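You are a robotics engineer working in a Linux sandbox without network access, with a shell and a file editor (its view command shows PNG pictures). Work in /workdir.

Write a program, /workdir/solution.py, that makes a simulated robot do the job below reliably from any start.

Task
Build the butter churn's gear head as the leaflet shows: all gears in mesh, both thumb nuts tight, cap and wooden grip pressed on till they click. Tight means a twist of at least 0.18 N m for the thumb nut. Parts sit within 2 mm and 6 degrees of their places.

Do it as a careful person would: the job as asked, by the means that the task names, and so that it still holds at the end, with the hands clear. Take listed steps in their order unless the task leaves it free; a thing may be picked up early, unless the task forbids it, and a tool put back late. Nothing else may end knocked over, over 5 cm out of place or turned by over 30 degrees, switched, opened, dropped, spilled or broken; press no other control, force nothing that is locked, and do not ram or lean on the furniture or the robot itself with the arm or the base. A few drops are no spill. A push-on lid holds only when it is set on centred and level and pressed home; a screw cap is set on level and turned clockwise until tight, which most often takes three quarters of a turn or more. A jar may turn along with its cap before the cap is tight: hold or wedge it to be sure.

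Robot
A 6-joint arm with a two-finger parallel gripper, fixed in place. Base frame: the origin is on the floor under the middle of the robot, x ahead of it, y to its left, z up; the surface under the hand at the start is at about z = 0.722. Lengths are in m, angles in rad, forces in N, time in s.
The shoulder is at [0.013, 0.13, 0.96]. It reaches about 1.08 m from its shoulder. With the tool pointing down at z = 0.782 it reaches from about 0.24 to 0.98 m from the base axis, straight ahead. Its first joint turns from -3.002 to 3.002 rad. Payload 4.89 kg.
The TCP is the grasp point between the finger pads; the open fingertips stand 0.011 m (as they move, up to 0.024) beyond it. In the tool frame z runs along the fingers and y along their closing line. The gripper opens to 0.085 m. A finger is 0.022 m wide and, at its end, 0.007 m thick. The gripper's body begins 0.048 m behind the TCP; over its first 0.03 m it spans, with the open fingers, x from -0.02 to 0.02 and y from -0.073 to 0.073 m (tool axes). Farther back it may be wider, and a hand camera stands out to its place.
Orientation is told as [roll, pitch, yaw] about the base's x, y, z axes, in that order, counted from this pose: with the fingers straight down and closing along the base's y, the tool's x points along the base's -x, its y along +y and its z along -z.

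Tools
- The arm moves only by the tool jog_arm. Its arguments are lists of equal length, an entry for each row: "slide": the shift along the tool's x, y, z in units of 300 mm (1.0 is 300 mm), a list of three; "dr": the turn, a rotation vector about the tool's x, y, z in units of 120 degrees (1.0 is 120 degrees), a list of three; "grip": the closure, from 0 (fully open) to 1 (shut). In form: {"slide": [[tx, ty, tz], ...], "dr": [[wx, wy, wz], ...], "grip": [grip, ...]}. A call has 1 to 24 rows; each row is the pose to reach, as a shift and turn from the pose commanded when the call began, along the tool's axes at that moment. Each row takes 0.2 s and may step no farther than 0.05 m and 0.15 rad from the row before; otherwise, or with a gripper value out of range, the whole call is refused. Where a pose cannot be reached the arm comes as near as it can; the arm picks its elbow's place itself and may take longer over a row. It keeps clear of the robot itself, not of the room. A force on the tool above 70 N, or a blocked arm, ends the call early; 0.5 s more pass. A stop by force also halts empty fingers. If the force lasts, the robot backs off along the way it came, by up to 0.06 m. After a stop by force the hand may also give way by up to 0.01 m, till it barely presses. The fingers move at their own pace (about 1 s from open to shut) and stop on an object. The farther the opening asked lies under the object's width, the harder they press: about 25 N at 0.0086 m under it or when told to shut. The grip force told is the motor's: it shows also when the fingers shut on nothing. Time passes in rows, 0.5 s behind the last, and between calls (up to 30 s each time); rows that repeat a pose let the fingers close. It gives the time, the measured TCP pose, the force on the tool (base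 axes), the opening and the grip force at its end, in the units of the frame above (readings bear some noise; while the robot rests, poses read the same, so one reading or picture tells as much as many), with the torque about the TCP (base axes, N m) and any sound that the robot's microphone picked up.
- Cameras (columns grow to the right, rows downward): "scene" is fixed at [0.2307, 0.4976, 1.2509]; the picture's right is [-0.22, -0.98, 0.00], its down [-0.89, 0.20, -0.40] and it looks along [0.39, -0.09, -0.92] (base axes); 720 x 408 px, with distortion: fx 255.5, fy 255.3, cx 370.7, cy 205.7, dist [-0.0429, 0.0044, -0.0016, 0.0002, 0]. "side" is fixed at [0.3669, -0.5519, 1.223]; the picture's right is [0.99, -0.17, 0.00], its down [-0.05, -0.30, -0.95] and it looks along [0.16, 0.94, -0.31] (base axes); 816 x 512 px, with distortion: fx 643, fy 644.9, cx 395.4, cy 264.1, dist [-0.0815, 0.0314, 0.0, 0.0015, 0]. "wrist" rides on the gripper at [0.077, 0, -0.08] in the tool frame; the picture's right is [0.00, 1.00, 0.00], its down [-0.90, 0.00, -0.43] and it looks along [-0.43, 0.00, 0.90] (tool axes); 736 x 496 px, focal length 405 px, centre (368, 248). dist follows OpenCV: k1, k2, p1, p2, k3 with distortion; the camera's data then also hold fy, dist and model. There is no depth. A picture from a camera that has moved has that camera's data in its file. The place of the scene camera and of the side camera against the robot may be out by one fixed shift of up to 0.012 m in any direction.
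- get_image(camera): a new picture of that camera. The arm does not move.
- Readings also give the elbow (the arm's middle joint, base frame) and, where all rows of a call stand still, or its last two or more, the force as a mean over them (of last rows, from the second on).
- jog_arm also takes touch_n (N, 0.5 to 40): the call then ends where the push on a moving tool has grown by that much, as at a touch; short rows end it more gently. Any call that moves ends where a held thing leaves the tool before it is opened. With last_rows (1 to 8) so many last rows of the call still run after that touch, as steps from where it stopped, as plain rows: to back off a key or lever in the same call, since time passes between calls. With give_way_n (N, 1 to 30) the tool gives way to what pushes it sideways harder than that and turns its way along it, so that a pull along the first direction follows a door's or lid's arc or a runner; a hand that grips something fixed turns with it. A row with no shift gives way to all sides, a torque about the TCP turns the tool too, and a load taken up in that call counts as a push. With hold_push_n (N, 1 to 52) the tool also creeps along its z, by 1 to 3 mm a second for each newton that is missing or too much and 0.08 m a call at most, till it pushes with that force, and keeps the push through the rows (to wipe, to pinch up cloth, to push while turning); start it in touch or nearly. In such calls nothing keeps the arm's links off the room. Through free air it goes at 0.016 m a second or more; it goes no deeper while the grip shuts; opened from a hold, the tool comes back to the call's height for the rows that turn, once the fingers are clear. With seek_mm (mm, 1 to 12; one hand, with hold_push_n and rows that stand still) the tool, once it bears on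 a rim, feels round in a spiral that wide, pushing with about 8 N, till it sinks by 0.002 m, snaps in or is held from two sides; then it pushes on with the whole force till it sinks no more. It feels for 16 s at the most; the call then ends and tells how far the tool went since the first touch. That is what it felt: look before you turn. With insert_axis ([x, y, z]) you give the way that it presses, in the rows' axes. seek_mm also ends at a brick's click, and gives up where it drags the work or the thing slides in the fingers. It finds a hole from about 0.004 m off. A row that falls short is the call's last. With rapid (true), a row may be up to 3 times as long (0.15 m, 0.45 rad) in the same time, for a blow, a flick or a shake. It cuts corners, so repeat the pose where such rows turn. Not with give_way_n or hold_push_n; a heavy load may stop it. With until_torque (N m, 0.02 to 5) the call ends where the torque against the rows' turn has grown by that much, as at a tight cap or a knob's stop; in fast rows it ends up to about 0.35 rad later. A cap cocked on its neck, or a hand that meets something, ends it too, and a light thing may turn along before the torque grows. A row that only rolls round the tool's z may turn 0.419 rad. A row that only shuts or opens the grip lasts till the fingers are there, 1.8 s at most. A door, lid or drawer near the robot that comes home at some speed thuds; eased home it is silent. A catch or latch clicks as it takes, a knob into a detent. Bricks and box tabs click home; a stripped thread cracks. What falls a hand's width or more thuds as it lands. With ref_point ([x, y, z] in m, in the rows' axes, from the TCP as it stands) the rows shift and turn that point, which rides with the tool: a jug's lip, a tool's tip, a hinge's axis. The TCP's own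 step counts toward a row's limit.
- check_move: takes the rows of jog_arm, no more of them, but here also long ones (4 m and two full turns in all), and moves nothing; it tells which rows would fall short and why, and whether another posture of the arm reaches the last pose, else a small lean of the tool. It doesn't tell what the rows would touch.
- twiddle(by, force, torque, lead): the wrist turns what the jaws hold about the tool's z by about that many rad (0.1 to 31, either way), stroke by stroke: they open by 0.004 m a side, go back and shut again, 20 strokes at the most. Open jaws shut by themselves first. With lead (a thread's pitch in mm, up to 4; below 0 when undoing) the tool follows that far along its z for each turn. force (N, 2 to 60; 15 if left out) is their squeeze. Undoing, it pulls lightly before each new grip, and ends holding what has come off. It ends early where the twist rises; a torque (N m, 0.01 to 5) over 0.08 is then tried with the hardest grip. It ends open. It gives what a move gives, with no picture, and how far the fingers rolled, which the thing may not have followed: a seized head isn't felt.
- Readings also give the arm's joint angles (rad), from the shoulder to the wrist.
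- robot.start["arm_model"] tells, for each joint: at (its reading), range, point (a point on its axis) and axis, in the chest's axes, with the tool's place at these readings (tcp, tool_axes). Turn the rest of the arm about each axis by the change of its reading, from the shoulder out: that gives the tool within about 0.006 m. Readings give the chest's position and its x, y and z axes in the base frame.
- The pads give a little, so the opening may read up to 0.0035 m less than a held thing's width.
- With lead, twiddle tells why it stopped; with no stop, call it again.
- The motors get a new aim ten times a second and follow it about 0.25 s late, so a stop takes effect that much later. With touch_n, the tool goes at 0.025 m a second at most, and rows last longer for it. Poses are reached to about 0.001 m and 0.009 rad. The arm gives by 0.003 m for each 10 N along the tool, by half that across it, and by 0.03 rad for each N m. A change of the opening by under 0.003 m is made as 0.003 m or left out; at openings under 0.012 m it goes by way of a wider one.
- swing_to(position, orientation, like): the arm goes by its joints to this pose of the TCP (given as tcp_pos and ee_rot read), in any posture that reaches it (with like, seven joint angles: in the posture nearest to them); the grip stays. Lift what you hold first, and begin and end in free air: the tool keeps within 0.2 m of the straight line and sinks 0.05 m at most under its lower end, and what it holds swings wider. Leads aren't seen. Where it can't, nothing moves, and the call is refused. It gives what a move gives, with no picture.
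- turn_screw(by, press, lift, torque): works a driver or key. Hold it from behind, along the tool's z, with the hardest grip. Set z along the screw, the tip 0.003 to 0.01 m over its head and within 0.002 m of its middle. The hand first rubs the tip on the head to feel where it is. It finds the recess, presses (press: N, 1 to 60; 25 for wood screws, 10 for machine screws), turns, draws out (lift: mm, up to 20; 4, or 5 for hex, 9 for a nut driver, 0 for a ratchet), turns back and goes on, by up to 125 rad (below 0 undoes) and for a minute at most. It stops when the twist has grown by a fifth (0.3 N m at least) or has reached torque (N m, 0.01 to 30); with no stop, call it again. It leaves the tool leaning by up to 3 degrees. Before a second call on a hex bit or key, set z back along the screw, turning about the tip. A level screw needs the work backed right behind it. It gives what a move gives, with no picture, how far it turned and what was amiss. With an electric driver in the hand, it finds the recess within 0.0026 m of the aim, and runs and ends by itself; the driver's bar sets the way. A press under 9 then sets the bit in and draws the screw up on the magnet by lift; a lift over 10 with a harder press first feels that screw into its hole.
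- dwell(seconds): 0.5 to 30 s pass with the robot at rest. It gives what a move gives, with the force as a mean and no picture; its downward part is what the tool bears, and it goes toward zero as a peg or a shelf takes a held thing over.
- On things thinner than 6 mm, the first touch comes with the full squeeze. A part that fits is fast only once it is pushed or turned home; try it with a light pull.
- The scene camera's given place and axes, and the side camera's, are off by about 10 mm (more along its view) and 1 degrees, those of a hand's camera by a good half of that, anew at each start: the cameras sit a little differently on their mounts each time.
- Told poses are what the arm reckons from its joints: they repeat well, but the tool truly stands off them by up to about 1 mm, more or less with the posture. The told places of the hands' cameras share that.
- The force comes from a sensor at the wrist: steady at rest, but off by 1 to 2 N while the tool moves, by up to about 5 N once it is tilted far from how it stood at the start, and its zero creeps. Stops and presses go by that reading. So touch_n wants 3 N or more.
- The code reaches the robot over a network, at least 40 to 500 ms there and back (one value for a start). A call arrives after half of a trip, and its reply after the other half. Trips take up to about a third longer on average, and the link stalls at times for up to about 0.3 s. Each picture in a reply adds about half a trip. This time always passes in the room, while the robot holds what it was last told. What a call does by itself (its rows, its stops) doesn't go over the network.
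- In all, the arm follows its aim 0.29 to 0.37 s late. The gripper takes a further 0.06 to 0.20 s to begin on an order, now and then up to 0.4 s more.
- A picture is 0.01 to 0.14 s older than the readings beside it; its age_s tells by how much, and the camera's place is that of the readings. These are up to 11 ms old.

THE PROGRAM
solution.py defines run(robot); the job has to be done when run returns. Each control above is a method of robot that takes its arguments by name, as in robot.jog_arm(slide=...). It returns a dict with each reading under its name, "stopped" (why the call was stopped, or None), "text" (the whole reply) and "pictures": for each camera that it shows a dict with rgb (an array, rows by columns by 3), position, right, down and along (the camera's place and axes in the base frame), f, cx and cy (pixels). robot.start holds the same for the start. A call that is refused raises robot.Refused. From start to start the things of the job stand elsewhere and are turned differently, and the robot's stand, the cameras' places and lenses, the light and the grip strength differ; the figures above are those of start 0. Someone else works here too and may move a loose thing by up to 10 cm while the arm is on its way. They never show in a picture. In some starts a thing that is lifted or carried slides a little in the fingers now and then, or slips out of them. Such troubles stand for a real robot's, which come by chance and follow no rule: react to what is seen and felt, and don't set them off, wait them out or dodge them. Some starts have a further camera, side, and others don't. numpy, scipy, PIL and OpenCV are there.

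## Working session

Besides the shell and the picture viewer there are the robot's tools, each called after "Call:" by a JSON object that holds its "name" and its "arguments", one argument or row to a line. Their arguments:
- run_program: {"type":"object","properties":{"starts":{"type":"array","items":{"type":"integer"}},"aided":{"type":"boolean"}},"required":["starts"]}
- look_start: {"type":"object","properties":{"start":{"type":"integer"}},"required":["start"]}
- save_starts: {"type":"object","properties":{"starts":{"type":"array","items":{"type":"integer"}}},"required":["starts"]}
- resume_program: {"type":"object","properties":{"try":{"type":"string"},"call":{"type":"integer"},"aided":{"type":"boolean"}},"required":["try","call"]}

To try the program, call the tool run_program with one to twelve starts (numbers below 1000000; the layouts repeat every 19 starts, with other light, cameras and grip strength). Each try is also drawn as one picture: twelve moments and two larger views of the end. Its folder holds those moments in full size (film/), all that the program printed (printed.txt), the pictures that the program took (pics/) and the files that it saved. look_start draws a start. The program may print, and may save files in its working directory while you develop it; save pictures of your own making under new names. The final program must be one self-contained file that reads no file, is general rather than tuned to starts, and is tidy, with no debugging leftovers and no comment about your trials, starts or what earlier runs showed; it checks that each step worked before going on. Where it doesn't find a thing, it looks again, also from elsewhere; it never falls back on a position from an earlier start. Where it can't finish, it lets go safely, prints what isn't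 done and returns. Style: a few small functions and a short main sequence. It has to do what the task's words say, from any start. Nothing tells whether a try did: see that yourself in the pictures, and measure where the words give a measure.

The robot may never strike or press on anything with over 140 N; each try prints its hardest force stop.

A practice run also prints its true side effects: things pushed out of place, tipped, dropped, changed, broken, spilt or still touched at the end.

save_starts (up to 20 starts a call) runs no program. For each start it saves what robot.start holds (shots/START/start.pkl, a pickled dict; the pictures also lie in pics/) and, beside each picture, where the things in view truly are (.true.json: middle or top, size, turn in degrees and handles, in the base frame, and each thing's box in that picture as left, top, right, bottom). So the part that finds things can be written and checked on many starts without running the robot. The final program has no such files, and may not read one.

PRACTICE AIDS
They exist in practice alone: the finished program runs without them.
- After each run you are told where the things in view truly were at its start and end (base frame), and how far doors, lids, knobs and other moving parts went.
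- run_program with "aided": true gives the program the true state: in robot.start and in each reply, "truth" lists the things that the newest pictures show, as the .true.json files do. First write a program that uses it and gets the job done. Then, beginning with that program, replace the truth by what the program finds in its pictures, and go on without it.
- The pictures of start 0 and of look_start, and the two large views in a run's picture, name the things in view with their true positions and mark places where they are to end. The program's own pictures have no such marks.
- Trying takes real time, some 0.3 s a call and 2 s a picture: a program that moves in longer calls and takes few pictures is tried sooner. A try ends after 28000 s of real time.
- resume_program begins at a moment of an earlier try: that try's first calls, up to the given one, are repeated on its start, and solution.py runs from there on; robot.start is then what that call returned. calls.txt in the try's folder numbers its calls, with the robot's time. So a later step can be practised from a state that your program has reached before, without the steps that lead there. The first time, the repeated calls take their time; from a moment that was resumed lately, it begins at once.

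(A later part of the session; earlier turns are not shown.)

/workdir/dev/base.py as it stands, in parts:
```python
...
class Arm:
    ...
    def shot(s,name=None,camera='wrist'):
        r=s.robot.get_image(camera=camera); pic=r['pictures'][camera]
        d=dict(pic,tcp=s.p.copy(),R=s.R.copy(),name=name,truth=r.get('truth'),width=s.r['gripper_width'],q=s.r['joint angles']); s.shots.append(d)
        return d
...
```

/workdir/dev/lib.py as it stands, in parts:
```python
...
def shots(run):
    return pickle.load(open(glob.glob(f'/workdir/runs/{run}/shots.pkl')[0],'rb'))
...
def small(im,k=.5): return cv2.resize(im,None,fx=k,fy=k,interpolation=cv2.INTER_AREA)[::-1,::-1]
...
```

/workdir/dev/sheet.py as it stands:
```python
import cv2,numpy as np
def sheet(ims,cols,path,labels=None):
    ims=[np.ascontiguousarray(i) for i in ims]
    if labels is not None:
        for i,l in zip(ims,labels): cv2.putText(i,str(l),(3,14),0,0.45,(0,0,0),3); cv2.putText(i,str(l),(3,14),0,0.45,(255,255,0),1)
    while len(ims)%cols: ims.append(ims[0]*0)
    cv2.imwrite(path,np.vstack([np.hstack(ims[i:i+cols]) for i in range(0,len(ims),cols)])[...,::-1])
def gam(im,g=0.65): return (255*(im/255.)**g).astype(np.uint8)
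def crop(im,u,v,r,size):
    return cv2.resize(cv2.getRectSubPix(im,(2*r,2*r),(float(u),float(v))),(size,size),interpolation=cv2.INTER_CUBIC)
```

```bash
cd /workdir; sed 's/  */ /g' runs/021_start8/log.txt | cut -c1-210
```

```text
 42.8 case gear case [502. 466.8 780.8] tilt 0.1 yaw -122 ERR [ 0. -0.2 -0.2] truetilt 0 yaw -122 [ 3.73 1.74 -13.4 -0.31 -0.15 -0.42]
 42.8 ===== wide bush -52.9 call 22 shot 10 cpu 7
 82.8 survey shot 22
 116.6 located wide bush [675.2 355.8 736.6] tilt 0.0 yaw -90 ERR [ 0.2 -0.2 -0.4] truetilt 0 yaw -36 s 0.84 shot 24
 116.6 plan [0, 0] tip [-0. 0. 4.5]
 134.4 reached [-0.06 0.08 0.03 0.03 0.01 -0. ] wide bush [675.3 355.9 736.6] tilt 0.0 yaw -90 ERR [ 0.3 -0.1 -0.4] truetilt 0 yaw -36
 136.1 let go F [-0.2 -0.7 0.6] p [675.4 355.9 760.5]
 139.8 TROUBLE in take the fingers missed the wide bush
 150.0 inspect None None s 0.03 case [0.1 0.01 0.2 0.02 0.04 0.04] shot 27
 158.8 scan missing ['wide bush'] -> []
 167.6 located wide bush [622.3 322.8 736.7] tilt 0.0 yaw 135 ERR [ 0.3 -0.2 -0.3] truetilt 0 yaw -40 s 0.86 shot 31
 167.6 plan [0, 0] tip [-0. -0. 4.5]
 187.3 reached [ 0.21 0.05 -0.03 0.03 0.02 0. ] wide bush [622.1 322.9 736.7] tilt 0.1 yaw 135 ERR [ 0.1 -0.1 -0.3] truetilt 0 yaw -40
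 191.2 took w 22.1 F [-0.2 -0.7 -0.8]
 194.2 hold [ 0.17 0.14 0.18 0.27 -0.15 -0. ] s 0.71 wide bush [529.6 511.8 881.4] tilt 0.3 yaw 178 ERR [-0.4 -0.2 0.4] truetilt 0 yaw 3 shot 33
 194.2 case [-0.39 -0.1 -0.12 -0.01 0.01 -0.12] s 0.46 ERR [ 0.1 0. -0.1] truetilt 0 yaw -122
 196.3 hold [ 0.11 0.17 0.21 0.19 -0.12 0. ] s 0.70 wide bush [529.9 511.8 845.3] tilt 0.1 yaw 178 ERR [-0.1 -0.2 0.3] truetilt 1 yaw 3 shot 34
 196.3 case [ 0.4 0.05 -0.11 0.01 -0.01 0. ] s 0.47 ERR [-0.1 -0.3 -0.2] truetilt 0 yaw -122
 211.3 let go F [ 0. -0.7 0.6] p [530.3 512.3 785.8]
 225.1 inspect [-0.18 0.22 0.13 -0.16 -0.26 -0.06] wide bush [530. 511.8 757.8] tilt 0.3 yaw -122 ERR [ 0. -0.2 -0.2] truetilt 0 yaw 2 s 0.89 case [-0.07 -0.22 0. 0.02 -0.01 0.06] shot 36
 225.1 ===== pinion 40.3 call 99 shot 36 cpu 48
 234.2 located pinion [753. 474.3 739.7] tilt 0.0 yaw 3 ERR [ 0. -0.7 0.7] truetilt 0 yaw 63 s 0.54 shot 38
 234.2 plan [0, 0] tip [-0. -0. 9.5]
 246.3 reached [-0.24 0.5 -0.11 0.19 -0.03 0.29] pinion [752.8 474.8 739.6] tilt 0.2 yaw 3 ERR [-0.2 -0.2 0.6] truetilt 0 yaw 63
 250.4 took w 17.6 F [ 0. -0.6 -1.2]
 253.2 hold [-0.07 -0.02 -0.01 -0.06 -0.11 -0.36] s 0.54 pinion [480.2 432.6 836.1] tilt 0.1 yaw 43 ERR [-0.8 -0.4 0.1] truetilt 0 yaw 103 shot 40
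 253.2 case [ 0.26 -0.04 -0.04 0. 0.02 -0.05] s 0.76 ERR [-0.4 -0.3 -0.3] truetilt 0 yaw -122
 255.4 hold [-0.02 0.03 0.04 -0.04 -0.08 -0.16] s 0.59 pinion [480.4 432.8 800.3] tilt 0.2 yaw 43 ERR [ 0.4 -0.2 0.3] truetilt 0 yaw 103 shot 41
 255.4 case [-0.34 0.05 0.11 -0.01 0.02 0.01] s 0.73 ERR [-0.2 -0.1 -0.2] truetilt 0 yaw -122
 262.8 let go F [ 0.1 -0.8 -0.2] p [480.6 432.7 787.7]
 276.5 inspect [-0.32 -0.07 0.03 -0.43 0.36 14.79] pinion [480.7 433. 760.5] tilt 0.6 yaw -107 ERR [-0.3 -0. 0.5] truetilt 0 yaw 103 s 0.64 case [-0.09 0.05 -0.22 -0.03 0.06 -0.07] shot 43
 276.5 ===== pinion 70.6 call 125 shot 43 cpu 50
 287.1 located pinion [830.7 96.9 739.7] tilt 0.0 yaw 31 ERR [-0.3 -0.1 0.7] truetilt 0 yaw -149 s 0.54 shot 45
 287.1 plan [0, 0] tip [-0. -0. 9.5]
 298.9 reached [ 0.33 0.1 0. 0.04 -0.04 0.02] pinion [830.9 97.1 739.7] tilt 0.1 yaw 31 ERR [-0.1 0.1 0.7] truetilt 0 yaw -149
 302.8 took w 17.6 F [ 0. -0.7 -1.1]
 306.9 hold [-0.1 0.17 -0.26 -0.13 -0.09 -0.32] s 0.59 pinion [464. 406.7 835.6] tilt 0.2 yaw 87 ERR [ 0. -0.3 0.6] truetilt 0 yaw -92 shot 47
 306.9 case [-0.11 -0.08 0.23 0. 0.02 0.09] s 0.73 ERR [-0.2 0. -0.1] truetilt 0 yaw -122
 309.1 hold [ 0.01 -0.07 -0.05 -0.1 -0.01 0.02] s 0.58 pinion [464.9 406.8 800.1] tilt 0.2 yaw 88 ERR [-0.1 -0.2 0.1] truetilt 0 yaw -91 shot 48
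 309.1 case [ 0.12 0.44 -0.02 -0. -0.01 -0.04] s 0.76 ERR [ 0.1 -0.3 -0.2] truetilt 0 yaw -122
 316.5 let go F [ 0.1 -0.7 0. ] p [464.9 406.9 787.9]
 330.2 inspect [-0.07 0.34 0.04 0.01 0.15 2.15] pinion [464.9 406.7 760.6] tilt 0.3 yaw -120 ERR [-0.1 -0.3 0.6] truetilt 0 yaw -89 s 0.65 case [ 0.12 -0.24 -0.02 -0.03 -0.02 0.01] shot 50
 330.2 ===== double gear -2.5 call 151 shot 50 cpu 52
 339.5 located double gear [346.4 606.7 746.4] tilt 0.0 yaw 6 ERR [ 0.4 -0.3 0.4] truetilt 0 yaw -10 s 0.65 shot 52
 339.5 plan [0, 0] tip [ 0. 0. 23.5]
 352.1 reached [ 0.12 0.18 -0.01 -0.02 -0.02 -0.08] double gear [346.5 606.9 746.4] tilt 0.1 yaw 6 ERR [ 0.5 -0.1 0.4] truetilt 0 yaw -10
 355.9 took w 19.5 F [-0.2 -0.6 -3.1]
 358.6 hold [-0.04 -0.06 0.11 -0.2 -0.17 0. ] s 0.66 double gear [503. 468.9 843.6] tilt 0.2 yaw 13 ERR [ 0. -0.1 -0.4] truetilt 0 yaw -3 shot 54
 358.6 case [ 0.13 -0.38 -0.03 -0.02 0. -0.04] s 0.55 ERR [-0.5 -0.2 -0.2] truetilt 0 yaw -122
 360.8 hold [-0.05 -0.02 0.15 0.07 -0.05 -0.05] s 0.65 double gear [503.5 469.2 807.7] tilt 0.3 yaw 13 ERR [-0.5 0.2 0.7] truetilt 0 yaw -3 shot 55
 360.8 case [-0.33 0.19 0.08 -0.03 -0.01 0.01] s 0.58 ERR [-0.1 -0. -0.1] truetilt 0 yaw -122
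 368.2 let go F [-0.1 -0.3 -1.7] p [503.7 469.3 801. ]
 381.7 inspect [-0.46 -0.03 -0.1 0.1 0.1 3.55] double gear [503.5 469. 767.5] tilt 0.2 yaw -118 ERR [0.5 0. 0.5] truetilt 0 yaw -4 s 0.64 case [ 0.36 0.37 -0.21 0.03 -0.05 0.04] shot 57
 381.7 ===== drive gear -52.9 call 177 shot 57 cpu 55
 391.1 located drive gear [444.2 749.3 759.9] tilt 0.1 yaw 62 ERR [ 0.2 -0.7 -0.1] truetilt 0 yaw 62 s 0.61 shot 59
 391.1 plan [0, 0] tip [-0. 0. 45.5]
 404.3 reached [-0.23 0.39 0.09 -0.06 -0.09 -0.01] drive gear [443.7 749.3 760. ] tilt 0.2 yaw 62 ERR [-0.3 -0.7 -0. ] truetilt 0 yaw 62
 408.2 took w 14.7 F [ 0.1 -0.8 -3.5]
 411.4 hold [ 0.22 0.01 -0.08 -0.11 0.13 -0. ] s 0.61 drive gear [530. 511.8 903.8] tilt 0.3 yaw 58 ERR [ 0. -0.2 -0.2] truetilt 1 yaw 58 shot 61
 411.4 case [-0.46 0.06 0.26 0. -0. 0.07] s 0.53 ERR [ 0.3 -0.1 -0.1] truetilt 0 yaw -122
 413.6 hold [ 0. 0.02 -0.02 -0. -0.02 0.03] s 0.60 drive gear [530.2 512.2 868.2] tilt 0.2 yaw 58 ERR [0.2 0.2 0.2] truetilt 0 yaw 58 shot 62
 413.6 case [ 0.09 -0.27 0.2 0. -0.01 0.06] s 0.57 ERR [ 0. -0.1 0.1] truetilt 0 yaw -122
 427.7 let go F [-0.6 -0.9 -2.5] p [529.8 511.3 834.3]
 441.4 inspect [0.17 0.26 0.4 0.07 0.08 0.13] drive gear [530. 511.4 792. ] tilt 0.2 yaw -122 ERR [-0. -0.6 -0. ] truetilt 0 yaw 58 s 0.61 case [ 0.09 0. -0.56 -0. 0.08 -0.13] shot 64
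 441.4 ===== pillar -104.9 call 205 shot 64 cpu 59
 451.5 located pillar [674.6 539. 746.7] tilt 0.0 yaw 0 ERR [ 0.6 0. -0.3] truetilt 0 yaw -44 s 0.74 shot 66
 451.5 plan [0, 0] tip [0. 0. 7.]
 463.2 reached [-0. 0.11 -0.14 -0.01 -0.08 -0. ] pillar [674.6 539.1 746.6] tilt 0.1 yaw 0 ERR [ 0.6 0.1 -0.4] truetilt 0 yaw -44
 467.2 took w 17.3 F [-0.1 -0.9 -0.3]
 469.7 hold [ 0.02 0.14 -0.1 -0.01 0.16 -0. ] s 0.49 pillar [557.6 555.7 863.9] tilt 0.2 yaw 28 ERR [-0.4 0.7 -0.1] truetilt 0 yaw -15 shot 68
 469.7 case [-0.12 0.05 0.16 -0.02 -0.01 0.09] s 0.63 ERR [ 0.1 -0.1 -0.3] truetilt 0 yaw -122
 471.9 hold [-0.02 -0.02 0.08 -0.04 -0.02 -0. ] s 0.45 pillar [557.3 555.7 827.8] tilt 0.1 yaw 28 ERR [ 0.3 -0.3 -0.2] truetilt 0 yaw -15 shot 69
 471.9 case [ 0.26 -0.35 -0.17 0.04 0.01 -0.06] s 0.67 ERR [-0.4 -0.2 -0.5] truetilt 0 yaw -122
 482.9 let go F [-0.1 -0.4 0.6] p [557.9 556.6 784.3]
 495.6 inspect [ 0.15 -0.6 -0.24 -0.75 -0.31 0.08] pillar [557.1 555.8 767.8] tilt 0.8 yaw -122 ERR [ 0.1 -0.2 -0.2] truetilt 0 yaw -14 s 0.78 case [ 0.01 0.36 0.11 -0.02 -0.11 -0.08] shot 71
 495.6 ===== pillar 104.9 call 232 shot 71 cpu 61
 505.6 located pillar [795.7 426.4 746.8] tilt 0.1 yaw 0 ERR [ 0.7 -0.6 -0.2] truetilt 0 yaw -118 s 0.77 shot 73
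 505.6 plan [0, 0] tip [-0. -0. 7.]
 517.4 reached [-0.17 0.4 -0.04 0.14 -0.08 0. ] pillar [795.5 426.7 746.7] tilt 0.2 yaw -0 ERR [ 0.5 -0.3 -0.3] truetilt 0 yaw -118
 521.2 took w 17.6 F [ 0.4 -0.6 -0.5]
 524.7 hold [ 0.13 0.1 -0.07 -0.13 0.21 -0. ] s 0.55 pillar [446.6 378.1 863.4] tilt 0.3 yaw 43 ERR [-0.4 0.1 -0.6] truetilt 0 yaw -75 shot 75
 524.7 case [ 0.09 -0.27 0.07 0.01 0.02 0.08] s 0.41 ERR [-0.3 -0.2 -0.3] truetilt 0 yaw -122
 526.9 hold [ 0.12 0.04 -0.13 0.01 0.01 -0. ] s 0.46 pillar [446.6 377.8 827.4] tilt 0.2 yaw 43 ERR [-0.4 -0.2 -0.6] truetilt 0 yaw -75 shot 76
 526.9 case [ 0.03 0.36 0.05 -0.01 -0.01 -0.1 ] s 0.58 ERR [-0. -0.4 -0.2] truetilt 0 yaw -122
 538.0 let go F [ 0.1 -0.8 0.4] p [447.2 378.2 785.3]
 551.7 inspect [-0.41 0.3 -0.34 0.11 -0.23 0.03] pillar [446.6 377.8 767.9] tilt 0.3 yaw -122 ERR [-0.4 -0.2 -0.1] truetilt 0 yaw -77 s 0.82 case [ 0.13 -0.1 0.04 0.06 -0.04 -0.03] shot 78
 551.7 ===== collar 40.3 call 259 shot 78 cpu 63
 561.2 located collar [651.2 381. 737.9] tilt 0.0 yaw 0 ERR [ 0.2 0. -0.1] truetilt 0 yaw -156 s 0.81 shot 80
 561.2 plan [0, 0] tip [0. 0. 3.]
 573.8 reached [-0.14 0.33 -0.12 0.09 0.02 0. ] collar [651.1 381.4 737.8] tilt 0.1 yaw 0 ERR [ 0.1 0.4 -0.2] truetilt 0 yaw -156
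 577.6 took w 15.7 F [-0.1 -0.4 0. ]
 580.3 hold [-0.2 0.07 0.17 -0.12 0.2 0. ] s 0.65 collar [480.5 432.7 834.9] tilt 0.1 yaw 43 ERR [-0.5 -0.3 -0.1] truetilt 0 yaw -113 shot 82
 580.3 case [-0.22 -0.09 0.05 -0.01 0.02 0.08] s 0.59 ERR [-0.2 -0.2 -0.1] truetilt 0 yaw -122
 582.7 hold [-0.08 -0.03 0.11 -0.05 0.04 -0. ] s 0.56 collar [480.7 432.7 799.1] tilt 0.1 yaw 43 ERR [-0.3 -0.3 0.1] truetilt 0 yaw -113 shot 83
 582.7 case [ 0.04 0.11 -0.02 -0.02 0.01 -0.04] s 0.61 ERR [-0.1 -0.3 -0.1] truetilt 0 yaw -122
 587.9 let go F [-0.4 -0.6 1.4] p [480.9 433.2 797.4]
 601.4 inspect [-0.32 -0.04 -0.04 0.3 0.23 -0.04] collar [480.8 432.9 775.9] tilt 0.5 yaw -122 ERR [-0.2 -0.1 -0.1] truetilt 0 yaw -113 s 0.78 case [-0.28 0.05 -0.2 -0.01 0.1 0.04] shot 85
 601.4 ===== collar 70.6 call 285 shot 85 cpu 65
 611.3 located collar [641.8 198.1 738.2] tilt 0.0 yaw 0 ERR [-0.2 0.1 0.2] truetilt 0 yaw 24 s 0.81 shot 87
 611.3 plan [0, 0] tip [0. 0. 3.]
 624.0 reached [-0.04 -0.12 0.05 0.01 -0.08 -0. ] collar [641.7 197.9 738.2] tilt 0.1 yaw 0 ERR [-0.3 -0.1 0.2] truetilt 0 yaw 24
 627.9 took w 16.0 F [ 0.5 -0.5 0.3]
 630.9 hold [-0.15 0.09 0.07 -0.01 0.09 -0. ] s 0.56 collar [465.1 407.2 834.9] tilt 0.1 yaw 58 ERR [ 0.1 0.2 -0.1] truetilt 0 yaw 82 shot 89
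 630.9 case [ 0.14 -0.17 -0.04 -0.01 -0.01 -0.07] s 0.64 ERR [-0.2 -0.2 -0.4] truetilt 0 yaw -122
 633.2 hold [-0.08 0.02 0.03 0. 0.12 0. ] s 0.49 collar [465.3 407.1 799. ] tilt 0.1 yaw 58 ERR [0.3 0.1 0. ] truetilt 0 yaw 82 shot 90
 633.2 case [-0.14 0.13 0.27 -0.04 0.02 0. ] s 0.64 ERR [ 0. -0.2 -0.1] truetilt 0 yaw -122
 637.2 STOP call 304 stopped in row 7: the force on the tool changed by as much as was asked; the commanded pose now lies on the ro p [465. 406.9 809.6] F [ 0.2 -0.6 0.9] w 16.0
 640.5 STOP call 305 stopped in row 4: it sank and bears again, or is held from two sides; the commanded pose is now the measured o p [465.1 406.5 797.3] F [ 0.1 -0.8 1.3] w 16.0
 641.7 let go F [ 0.3 -1. 1.1] p [465.1 406.6 797.3]
 655.3 inspect [-0.09 0.35 -0.09 0.24 0.43 -0.06] collar [465. 406.7 776.1] tilt 0.6 yaw -122 ERR [-0. -0.3 0.1] truetilt 0 yaw 82 s 0.77 case [ 0.11 0.06 -0.06 0.05 -0.06 0.06] shot 92
 655.3 ===== bridge 0 call 313 shot 92 cpu 67
 665.7 located bridge [829.8 278.7 746. ] tilt 0.2 yaw -45 ERR [-0.2 -0.3 0. ] truetilt 0 yaw -45 s 0.82 shot 94
 665.7 plan [0, 0] tip [-0. -0. -6.]
 678.8 reached [ 0.15 0.13 -0.08 0.17 -0.01 -0. ] bridge [830. 278.6 745.9] tilt 0.4 yaw -45 ERR [ 0. -0.4 -0.1] truetilt 0 yaw -45
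 682.7 took w 38.1 F [ 0.2 -0.7 -1.1]
 686.4 hold [-0.18 0.09 0.06 -0.01 -0.12 0.06] s 0.83 bridge [502.2 467.2 878.6] tilt 0.1 yaw -122 ERR [ 0.2 0.2 -0.4] truetilt 0 yaw -122 shot 96
 686.4 case [-0.11 -0.02 -0.01 0. -0. 0.01] s 0.00 ERR [ 0.1 -0.2 -0.2] truetilt 0 yaw -122
 688.7 hold [ 0.06 0. -0.01 -0.03 -0.05 -0.01] s 0.84 bridge [501.6 466.6 842.2] tilt 0.2 yaw -122 ERR [-0.4 -0.4 0.2] truetilt 0 yaw -122 shot 97
 688.7 case [ 0.09 -0.08 -0.02 0. 0. -0.01] s 0.11 ERR [-0. -0.2 -0.2] truetilt 0 yaw -122
 699.3 let go F [ 0.2 -0.7 0. ] p [501.7 466.9 801.8]
 715.0 inspect [-0.16 -0.22 -0.25 -0.08 -0.05 -0.17] bridge [501.9 467.2 786.7] tilt 0.1 yaw -122 ERR [-0.1 0.2 -0.3] truetilt 0 yaw -122 s 0.86 case [-0.03 0.03 -0.22 0.01 -0.11 -0.03] shot 99
 715.0 ===== thumb nut -104.9 call 340 shot 99 cpu 70
 724.9 located thumb nut [605. 268.7 738.1] tilt 0.0 yaw -90 ERR [ 0. -0.3 0.1] truetilt 0 yaw -154 s 0.83 shot 101
 724.9 plan [0, 0] tip [0. 0. 2.5]
 736.1 reached [-0.06 -0.21 0.01 0.01 -0.01 -0. ] thumb nut [604.8 268.8 738.1] tilt 0.0 yaw -90 ERR [-0.2 -0.2 0.1] truetilt 0 yaw -154
 740.0 took w 26.9 F [ 0.8 -0.6 -0.3]
 743.3 hold [-0.13 0.08 0.1 -0.11 -0.08 0. ] s 0.79 thumb nut [557.5 556.3 854.7] tilt 0.3 yaw -47 ERR [-0.5 -0.7 -0.3] truetilt 0 yaw -112 shot 103
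 743.3 case [ 0.01 0.21 0.27 0. 0.05 -0. ] s 0.69 ERR [ 0.2 -0.2 -0.2] truetilt 0 yaw -122
 745.5 hold [ 0. -0.03 0.07 0. -0.03 0. ] s 0.73 thumb nut [557.7 555.8 819.1] tilt 0.3 yaw -47 ERR [-0.3 -0.2 0.1] truetilt 0 yaw -112 shot 104
 745.5 case [ 0.08 -0.29 -0.12 0.05 0.02 0.06] s 0.72 ERR [-0.2 -0.2 -0.3] truetilt 0 yaw -122
 749.9 let go F [ 1.4 -2.2 0.4] p [557.2 555.7 823. ]
 763.5 inspect [-0.07 -0.17 5.73 -0.05 0.02 0.05] thumb nut [557.6 556.2 802.6] tilt 0.0 yaw -122 ERR [ 0.6 0.2 -0.4] truetilt 0 yaw -112 s 0.80 case [-0.27 0.2 -0.21 -0.02 -0.04 -0.05] shot 106
 763.5 plan [0, 0] tip [0. 0. 0.5]
 774.8 reached [0.24 0.04 0.19 0.03 0.01 0. ] thumb nut [557.5 555.9 802.8] tilt 0.1 yaw -122 ERR [ 0.5 -0.1 -0.2] truetilt 0 yaw -112
 943.9 STOP call 376 the twist at the wrist rose to the torque asked for p [557.9 555.6 817.5] F [ 0.5 -0.5 0.7] w 38.4
 943.9 let go F [ 0.5 -0.5 0.7] p [557.9 555.6 817.5]
 956.6 inspect [ 0.07 -0.17 -0.35 0.01 -0.1 0.02] thumb nut [557.5 555.9 796.6] tilt 0.1 yaw -122 ERR [ 0.5 -0.1 -0.4] truetilt 0 yaw -128 s 0.78 case [ 0.09 -0.09 0.08 -0.05 0.03 -0.02] shot 109
 956.6 ===== thumb nut 104.9 call 383 shot 109 cpu 73
 966.6 located thumb nut [578.8 231.1 730.4] tilt 13.5 yaw -135 ERR [-0.2 0.1 0.4] truetilt 13 yaw 127 s 0.69 shot 111
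 966.6 plan [8, 6] tip [ 6.46 -0.34 5.12]
 978.4 reached [-0.26 -0.26 0.08 0.01 -0.01 -0. ] thumb nut [578.8 231.5 730.5] tilt 13.5 yaw -135 ERR [-0.2 0.5 0.5] truetilt 13 yaw 127
 982.3 took w 26.9 F [ 0.5 -0.4 -0.4]
 985.0 hold [ 0.47 -0.1 -0.03 0.3 0.23 -0. ] s 0.73 thumb nut [445.4 378. 854.4] tilt 0.5 yaw -119 ERR [ 0.4 -0. 0.4] truetilt 2 yaw 143 shot 113
 985.0 case [ 0.27 0.41 0.23 0. 0.02 -0.03] s 0.52 ERR [ 0.3 -0.5 -0.2] truetilt 0 yaw -122
 987.3 hold [0.05 0.05 0.1 0.21 0.07 0. ] s 0.71 thumb nut [445.7 378.3 819. ] tilt 0.1 yaw -119 ERR [-0.3 -0.7 0. ] truetilt 1 yaw 143 shot 114
 987.3 case [-0.02 -0.28 0.06 0. 0. 0.03] s 0.29 ERR [ 0.1 -0.4 -0.1] truetilt 0 yaw -122
 991.8 let go F [ 1.8 -3.4 0.8] p [443.6 374.3 825.6]
1005.3 inspect [ 0.08 0.1 5.7 -0.3 -0.03 0.22] thumb nut [445.7 378. 802.6] tilt 0.2 yaw -122 ERR [-0.3 0. -0.4] truetilt 0 yaw 143 s 0.82 case [ 0.01 -0.47 -0.26 0.09 0.01 -0.22] shot 116
1005.3 plan [0, 0] tip [ 0. -0. 0.5]
1017.0 reached [-0.11 0.05 0.17 0.02 0.02 0. ] thumb nut [445.8 378.1 802.8] tilt 0.1 yaw -122 ERR [-0.2 0.1 -0.2] truetilt 0 yaw 143
1187.8 STOP call 419 the twist at the wrist rose to the torque asked for p [446.5 378. 819. ] F [ 0.2 -0.7 1.2] w 38.7
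1187.8 let go F [ 0.2 -0.7 1.2] p [446.5 378. 819. ]
1201.7 inspect [ 0.47 0.06 0.05 -0.17 -0.24 0. ] thumb nut [445.9 378.1 796.8] tilt 0.2 yaw -122 ERR [-0.1 0.1 -0.2] truetilt 0 yaw 130 s 0.77 case [-0.57 0.2 -0.16 -0.03 0.04 -0. ] shot 119
1201.7 ===== crank -52.9 call 426 shot 119 cpu 78
1212.7 located crank [238. 736.9 748.2] tilt 0.1 yaw 35 ERR [ 0. -0.1 -0.8] truetilt 0 yaw 36 s 0.64 shot 121
1212.7 plan [0, 0] tip [38.85 -0. 3.25]
1230.9 reached [-0.14 -0.23 0.07 -0.05 -0.03 0.04] crank [238. 736.6 748.3] tilt 0.1 yaw 35 ERR [-0. -0.4 -0.7] truetilt 0 yaw 36
1234.8 took w 16.0 F [ 0.3 -0.4 -0.8]
1241.5 hold [-0.11 0.04 0.19 0.1 0.17 -0.11] s 0.71 crank [509.1 478.9 893. ] tilt 0.4 yaw -122 ERR [ 0.1 -0.1 -1. ] truetilt 0 yaw -122 shot 123
1241.5 case [ 0.22 -0.32 0.07 0. 0. 0.11] s 0.45 ERR [-0.3 0.2 -0.5] truetilt 0 yaw -122
1244.0 hold [ 0.04 -0.08 0.12 0.09 0. 0.08] s 0.70 crank [508.8 479.1 857.1] tilt 0.3 yaw -122 ERR [-0.2 0.1 -0.9] truetilt 0 yaw -122 shot 124
1244.0 case [ 0.17 0.16 0.09 0.01 0.01 -0.13] s 0.49 ERR [-0.3 -0. -0.4] truetilt 0 yaw -122
1250.8 let go F [ 0.1 -1. 0.1] p [509.9 480. 837. ]
1264.5 inspect [-0.83 -0.26 1.81 -1.55 5.3 1.9 ] crank [511.6 478. 822.5] tilt 5.5 yaw -117 ERR [-0.4 -0. -0.5] truetilt 5 yaw -117 s 0.63 case [-0.97 -1.2 -0.13 -0.03 -0.03 -0.03] shot 126
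1264.5 plan [6, 6] tip [38.85 -0. -3.75]
1280.0 reached [ 0.02 0.01 -0.12 0.13 -0.11 -0.02] crank [511.6 478. 822.5] tilt 5.4 yaw -117 ERR [-0.4 -0. -0.5] truetilt 5 yaw -117
1285.3 let go F [ 0.6 -1.7 1.6] p [507.8 479.2 826.6]
1298.8 inspect [-0.17 -0.61 1.79 -0.93 5.22 0.13] crank [508.2 480.1 822.9] tilt 5.4 yaw -122 ERR [ 0.2 0.1 -0.1] truetilt 5 yaw -122 s 0.59 case [-0.87 0. 0.3 0.03 0.05 0.01] shot 129
1298.8 ===== axle cap -52.9 call 469 shot 129 cpu 90
1311.9 located axle cap [232.1 576.3 730.7] tilt 0.0 yaw -0 ERR [0.1 0.3 0.7] truetilt 0 yaw 131 s 0.87 shot 131
1311.9 plan [0, 0] tip [-2.12 -2.12 2.25]
1324.2 reached [ 0.06 -0.01 0.07 -0.07 -0.01 0. ] axle cap [232.1 576.3 730.7] tilt 0.1 yaw -0 ERR [0.1 0.3 0.7] truetilt 0 yaw 131
1328.1 took w 22.1 F [ 0.2 -0.3 0.7]
1331.6 hold [-0.22 -0.03 -0.08 -0.05 -0.02 0. ] s 0.62 axle cap [529.1 513.4 884.3] tilt 0.1 yaw 13 ERR [0.1 0.4 0.3] truetilt 0 yaw 144 shot 133
1331.6 case [-0.09 0.05 -0.2 -0.01 0. 0.02] s 0.57 ERR [-0.2 0.2 -0.4] truetilt 0 yaw -122
1334.0 hold [-0.28 -0.32 -0.01 0.03 0.01 0. ] s 0.57 axle cap [528.8 513.2 848.2] tilt 0.1 yaw 13 ERR [-0.2 0.2 0.2] truetilt 0 yaw 144 shot 134
1334.0 case [-0.09 -0.14 -0.02 -0. -0.02 0.03] s 0.57 ERR [-0.3 0.4 -0.4] truetilt 0 yaw -122
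1338.7 let go F [ 0.1 -0.7 2. ] p [527.8 511.4 851. ]
1352.3 inspect [-0.03 -0.42 1.59 -0.01 0.02 0.05] axle cap [529.7 514.2 831.7] tilt 0.1 yaw -122 ERR [-0.3 0.2 0.7] truetilt 0 yaw 144 s 0.90 case [ 0.15 0.1 0.12 -0.08 -0.07 -0.05] shot 136
1367.4 STOP call 500 snap p [528.9 514.1 862.2] F [-3.5 -3.3 20.8] w 0.0
1380.5 inspect [ 0.17 -0.02 0.4 0.38 -0.27 0.02] axle cap [529.8 514. 830.4] tilt 0.4 yaw -122 ERR [-0.2 0. 0.4] truetilt 0 yaw 144 s 0.91 case [-0.11 -0.23 -0.12 -0.04 0.02 -0.02] shot 138
1380.5 ===== wooden grip 29.1 call 506 shot 138 cpu 95
1390.5 located wooden grip [656.4 467.5 743.8] tilt 86.1 yaw -19 ERR [-0.6 -0.5 -0.2] truetilt 86 yaw 78 s 0.84 shot 140
1390.5 plan [40, 41] tip [ 3.59 -0. 37.02]
1427.8 reached [-0.31 0.34 0.01 0.09 -0.16 -0. ] wooden grip [656.5 467.8 744.1] tilt 86.0 yaw -19 ERR [-0.5 -0.2 0.1] truetilt 86 yaw 78
1431.7 took w 26.4 F [-0.5 -3.4 2. ]
1437.4 hold [-0.16 0.05 -0. -0.05 -0.19 0. ] s 0.33 wooden grip [482.5 435.9 906.7] tilt 5.2 yaw -122 ERR [ 0.5 0.9 -0.3] truetilt 5 yaw 33 shot 142
1437.4 case [ 0.04 0.23 -0.09 0.01 -0.01 0.04] s 0.57 ERR [-0.2 0.2 -0.5] truetilt 0 yaw -122
1439.7 hold [-0.01 -0.02 0.01 0.03 -0.01 0. ] s 0.32 wooden grip [483.8 438.9 871. ] tilt 5.1 yaw -122 ERR [ 0.8 0.9 -0. ] truetilt 5 yaw 33 shot 143
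1439.7 case [-0.06 -0.09 0.15 0. -0.02 -0.01] s 0.49 ERR [-0.2 0.4 -0.4] truetilt 0 yaw -122
1446.3 let go F [1.2 2.5 3. ] p [491.4 451.3 869.4]
1461.0 inspect [ 0.47 0.32 1.57 0.7 -0.27 0.06] wooden grip [484.6 441.6 840.5] tilt 4.9 yaw -122 ERR [-0.4 -0.4 -0.5] truetilt 5 yaw 33 s 0.76 case [ 0.19 -0.04 0.06 0.04 -0.05 -0.06] shot 145
1471.0 STOP call 536 stopped in row 13: the force on the tool changed by as much as was asked; the commanded pose now lies on the r p [482.6 438.1 890. ] F [-0.3 -1.1 3.2] w 0.0
1473.4 STOP call 537 pop p [482.1 437. 884.6] F [-4.5 -7.6 11.2] w 0.0
1475.9 STOP call 538 snap p [483. 438. 879.7] F [-3.7 -6.8 21.4] w 0.0
1488.5 inspect [ 1.01 0.88 -0.82 0.47 0.86 -0.07] wooden grip [484.7 440.7 837.3] tilt 6.2 yaw -122 ERR [-0.3 -0.3 0.3] truetilt 8 yaw 32 s 0.72 case [-0.34 -0. -0.58 0.04 0.13 0.07] shot 147
1488.5 end real 2296 cpu 120
```

```bash
cd /workdir && sed 's/  */ /g' runs/021_start7/log.txt | cut -c1-200 | grep -A40 "===== crank" | grep -v " case \[\| hold"; grep "STOP\|TROUBLE\|scan" runs/021_start7/log.txt | head -8| cut -c1-200; grep -n -i -A12 "crank found" runs/013_start8/printed.txt | cut -c1-170 | tail -7
```

```text
1068.8 ===== crank -52.9 call 403 shot 112 cpu 82
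1078.5 scan missing ['wooden grip'] -> []
1078.5 located crank [270.8 716.3 748.7] tilt 0.0 yaw -125 ERR [ 0.8 -0.7 -0.3] truetilt 0 yaw -125 s 0.61 shot 114
1078.5 plan [0, 1] tip [38.85 0. 1.25]
1091.4 reached [-0. -0.15 0.02 0.13 0.03 0.05] crank [270.7 716.4 748.7] tilt 0.1 yaw -125 ERR [ 0.7 -0.6 -0.3] truetilt 0 yaw -125
1094.9 took w 15.9 F [ 0.3 -0.1 -2.1]
1106.8 let go F [-0.2 -0.2 -1.1] p [519.7 417.4 831.3]
1119.3 ===== axle cap -52.9 call 429 shot 119 cpu 92
1131.2 located axle cap [721.1 429. 740.2] tilt 0.0 yaw -90 ERR [ 0.1 -1. 1.2] truetilt 0 yaw -69 s 0.92 shot 121
1131.2 plan [0, 1] tip [-0. 0. 2.25]
1142.5 reached [-0.29 0.04 0.08 -0.1 0.02 -0. ] axle cap [721.1 429.3 740.3] tilt 0.1 yaw -90 ERR [ 0.1 -0.7 1.3] truetilt 0 yaw -69
1145.8 took w 21.6 F [-0.2 -0.3 -0.9]
1154.4 let go F [-0.1 -0.3 2.6] p [555.9 431.9 849.1]
1176.6 STOP call 458 stopped in row 12: the force on the tool changed by as much as was asked; the commanded pose now lies on the r p [556.1 431.5 863.3] F [-0.2 -0.1 0.5] w 0.0
1181.1 STOP call 460 snap p [556.1 432.6 861.9] F [-4.7 -0.1 21. ] w 0.0
1192.7 ===== wooden grip 29.1 call 466 shot 128 cpu 97
1203.2 scan missing ['wooden grip'] -> ['wooden grip']
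1237.0 survey shot 142
1237.0 scan missing ['wooden grip'] -> ['wooden grip']
1276.5 survey shot 154
1276.5 scan missing ['wooden grip'] -> ['wooden grip']
1316.5 survey shot 166
1316.5 scan missing ['wooden grip'] -> []
1334.7 located wooden grip [132.1 579.4 734.9] tilt 86.9 yaw 108 ERR [ 0.1 -0.6 -0.1] truetilt 86 yaw -159 s 0.68 shot 168
1334.7 plan [41, 39] tip [ 3.59 0. 37.02]
1373.4 reached [ 0.41 -0.19 0.05 0.09 -0.02 0. ] wooden grip [132.3 579.5 734.5] tilt 86.8 yaw 108 ERR [ 0.3 -0.5 -0.5] truetilt 86 yaw -159
1376.7 took w 26.4 F [ 1.5 0.9 -4.6]
 626.7    STOP call 336 stopped in row 8: the force on the tool changed by as much as was asked; the commanded pose now lies on the ro  p [603.8 451.  823. ] F [ 0.6 -0.8 -2.2] w 26.4
 819.6    STOP call 353 the twist at the wrist rose to the torque asked for  p [604.9 451.8 815.3] F [0.1 0.3 0.1] w 38.4
1057.2    STOP call 396 the twist at the wrist rose to the torque asked for  p [409.4 374.3 811.7] F [ 0.  -0.4 -0.5] w 38.8
1078.5 scan missing ['wooden grip'] -> []
1176.6    STOP call 458 stopped in row 12: the force on the tool changed by as much as was asked; the commanded pose now lies on the r  p [556.1 431.5 863.3] F [-0.2 -0.1  0.5] w 0.0
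1181.1    STOP call 460  snap p [556.1 432.6 861.9] F [-4.7 -0.1 21. ] w 0.0
1203.2 scan missing ['wooden grip'] -> ['wooden grip']
1237.0 scan missing ['wooden grip'] -> ['wooden grip']
7- 563.9   h 15.7/16.0 p [512.7 482.2 849.5] F [ 0.2 -0.9 -0.5] M [ 0.15  0.   -0.01] w 16.0 g 43.3 |  
8- 566.0   h 10.7/11.0 p [512.7 482.3 844.5] F [-0.6 -0.4 -0.5] M [0.12 0.01 0.03] w 16.0 g 42.3 |  
9- 568.0   h 4.6/5.0 p [512.6 482.8 838.4] F [ 0.1 -0.4 -0.5] M [0.11 0.01 0.02] w 16.0 g 42.7 |  
10- 570.2   h 0.1/-1.5 p [512.6 482.9 833.9] F [-1.  -2.   4.9] M [ 0.22 -0.02  0.01] w 16.0 g 42.4 |  
11-crank [ 0.44  1.1   0.1  -0.4   0.46 -1.08] [0.23]
12-axle cap found 0.88 0.88 [ 0.46 -0.44  0.09 -0.   -0.    0.  ] clear 156.4
13- 588.0 down p [233.2 576.9 754.2] F [-0.5 -1.   1.6] M [ 0.13 -0.02  0.01] w 34.4 g 0.1 | stopped in row 5: the force on the tool changed by as much as was asked; the 
```

```bash
cd /workdir && cat > dev/sh.py <<'E'
# dev/sh.py RUN scale shot...   (shot numbers as in the log, 1-based)
import lib
from lib import *
import sys
S=shots(sys.argv[1]); k=float(sys.argv[2]); n=[int(a) for a in sys.argv[3:]]
sheet([small(gam(cv2.imdecode(S[i-1]['rgb'],1),.8),k) for i in n],max(1,int(2.05/k)),'/workdir/pics/t.png',n)
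E
./py dev/sh.py 021_start8 1 137 138 146 147
```

```text
(no output)
```

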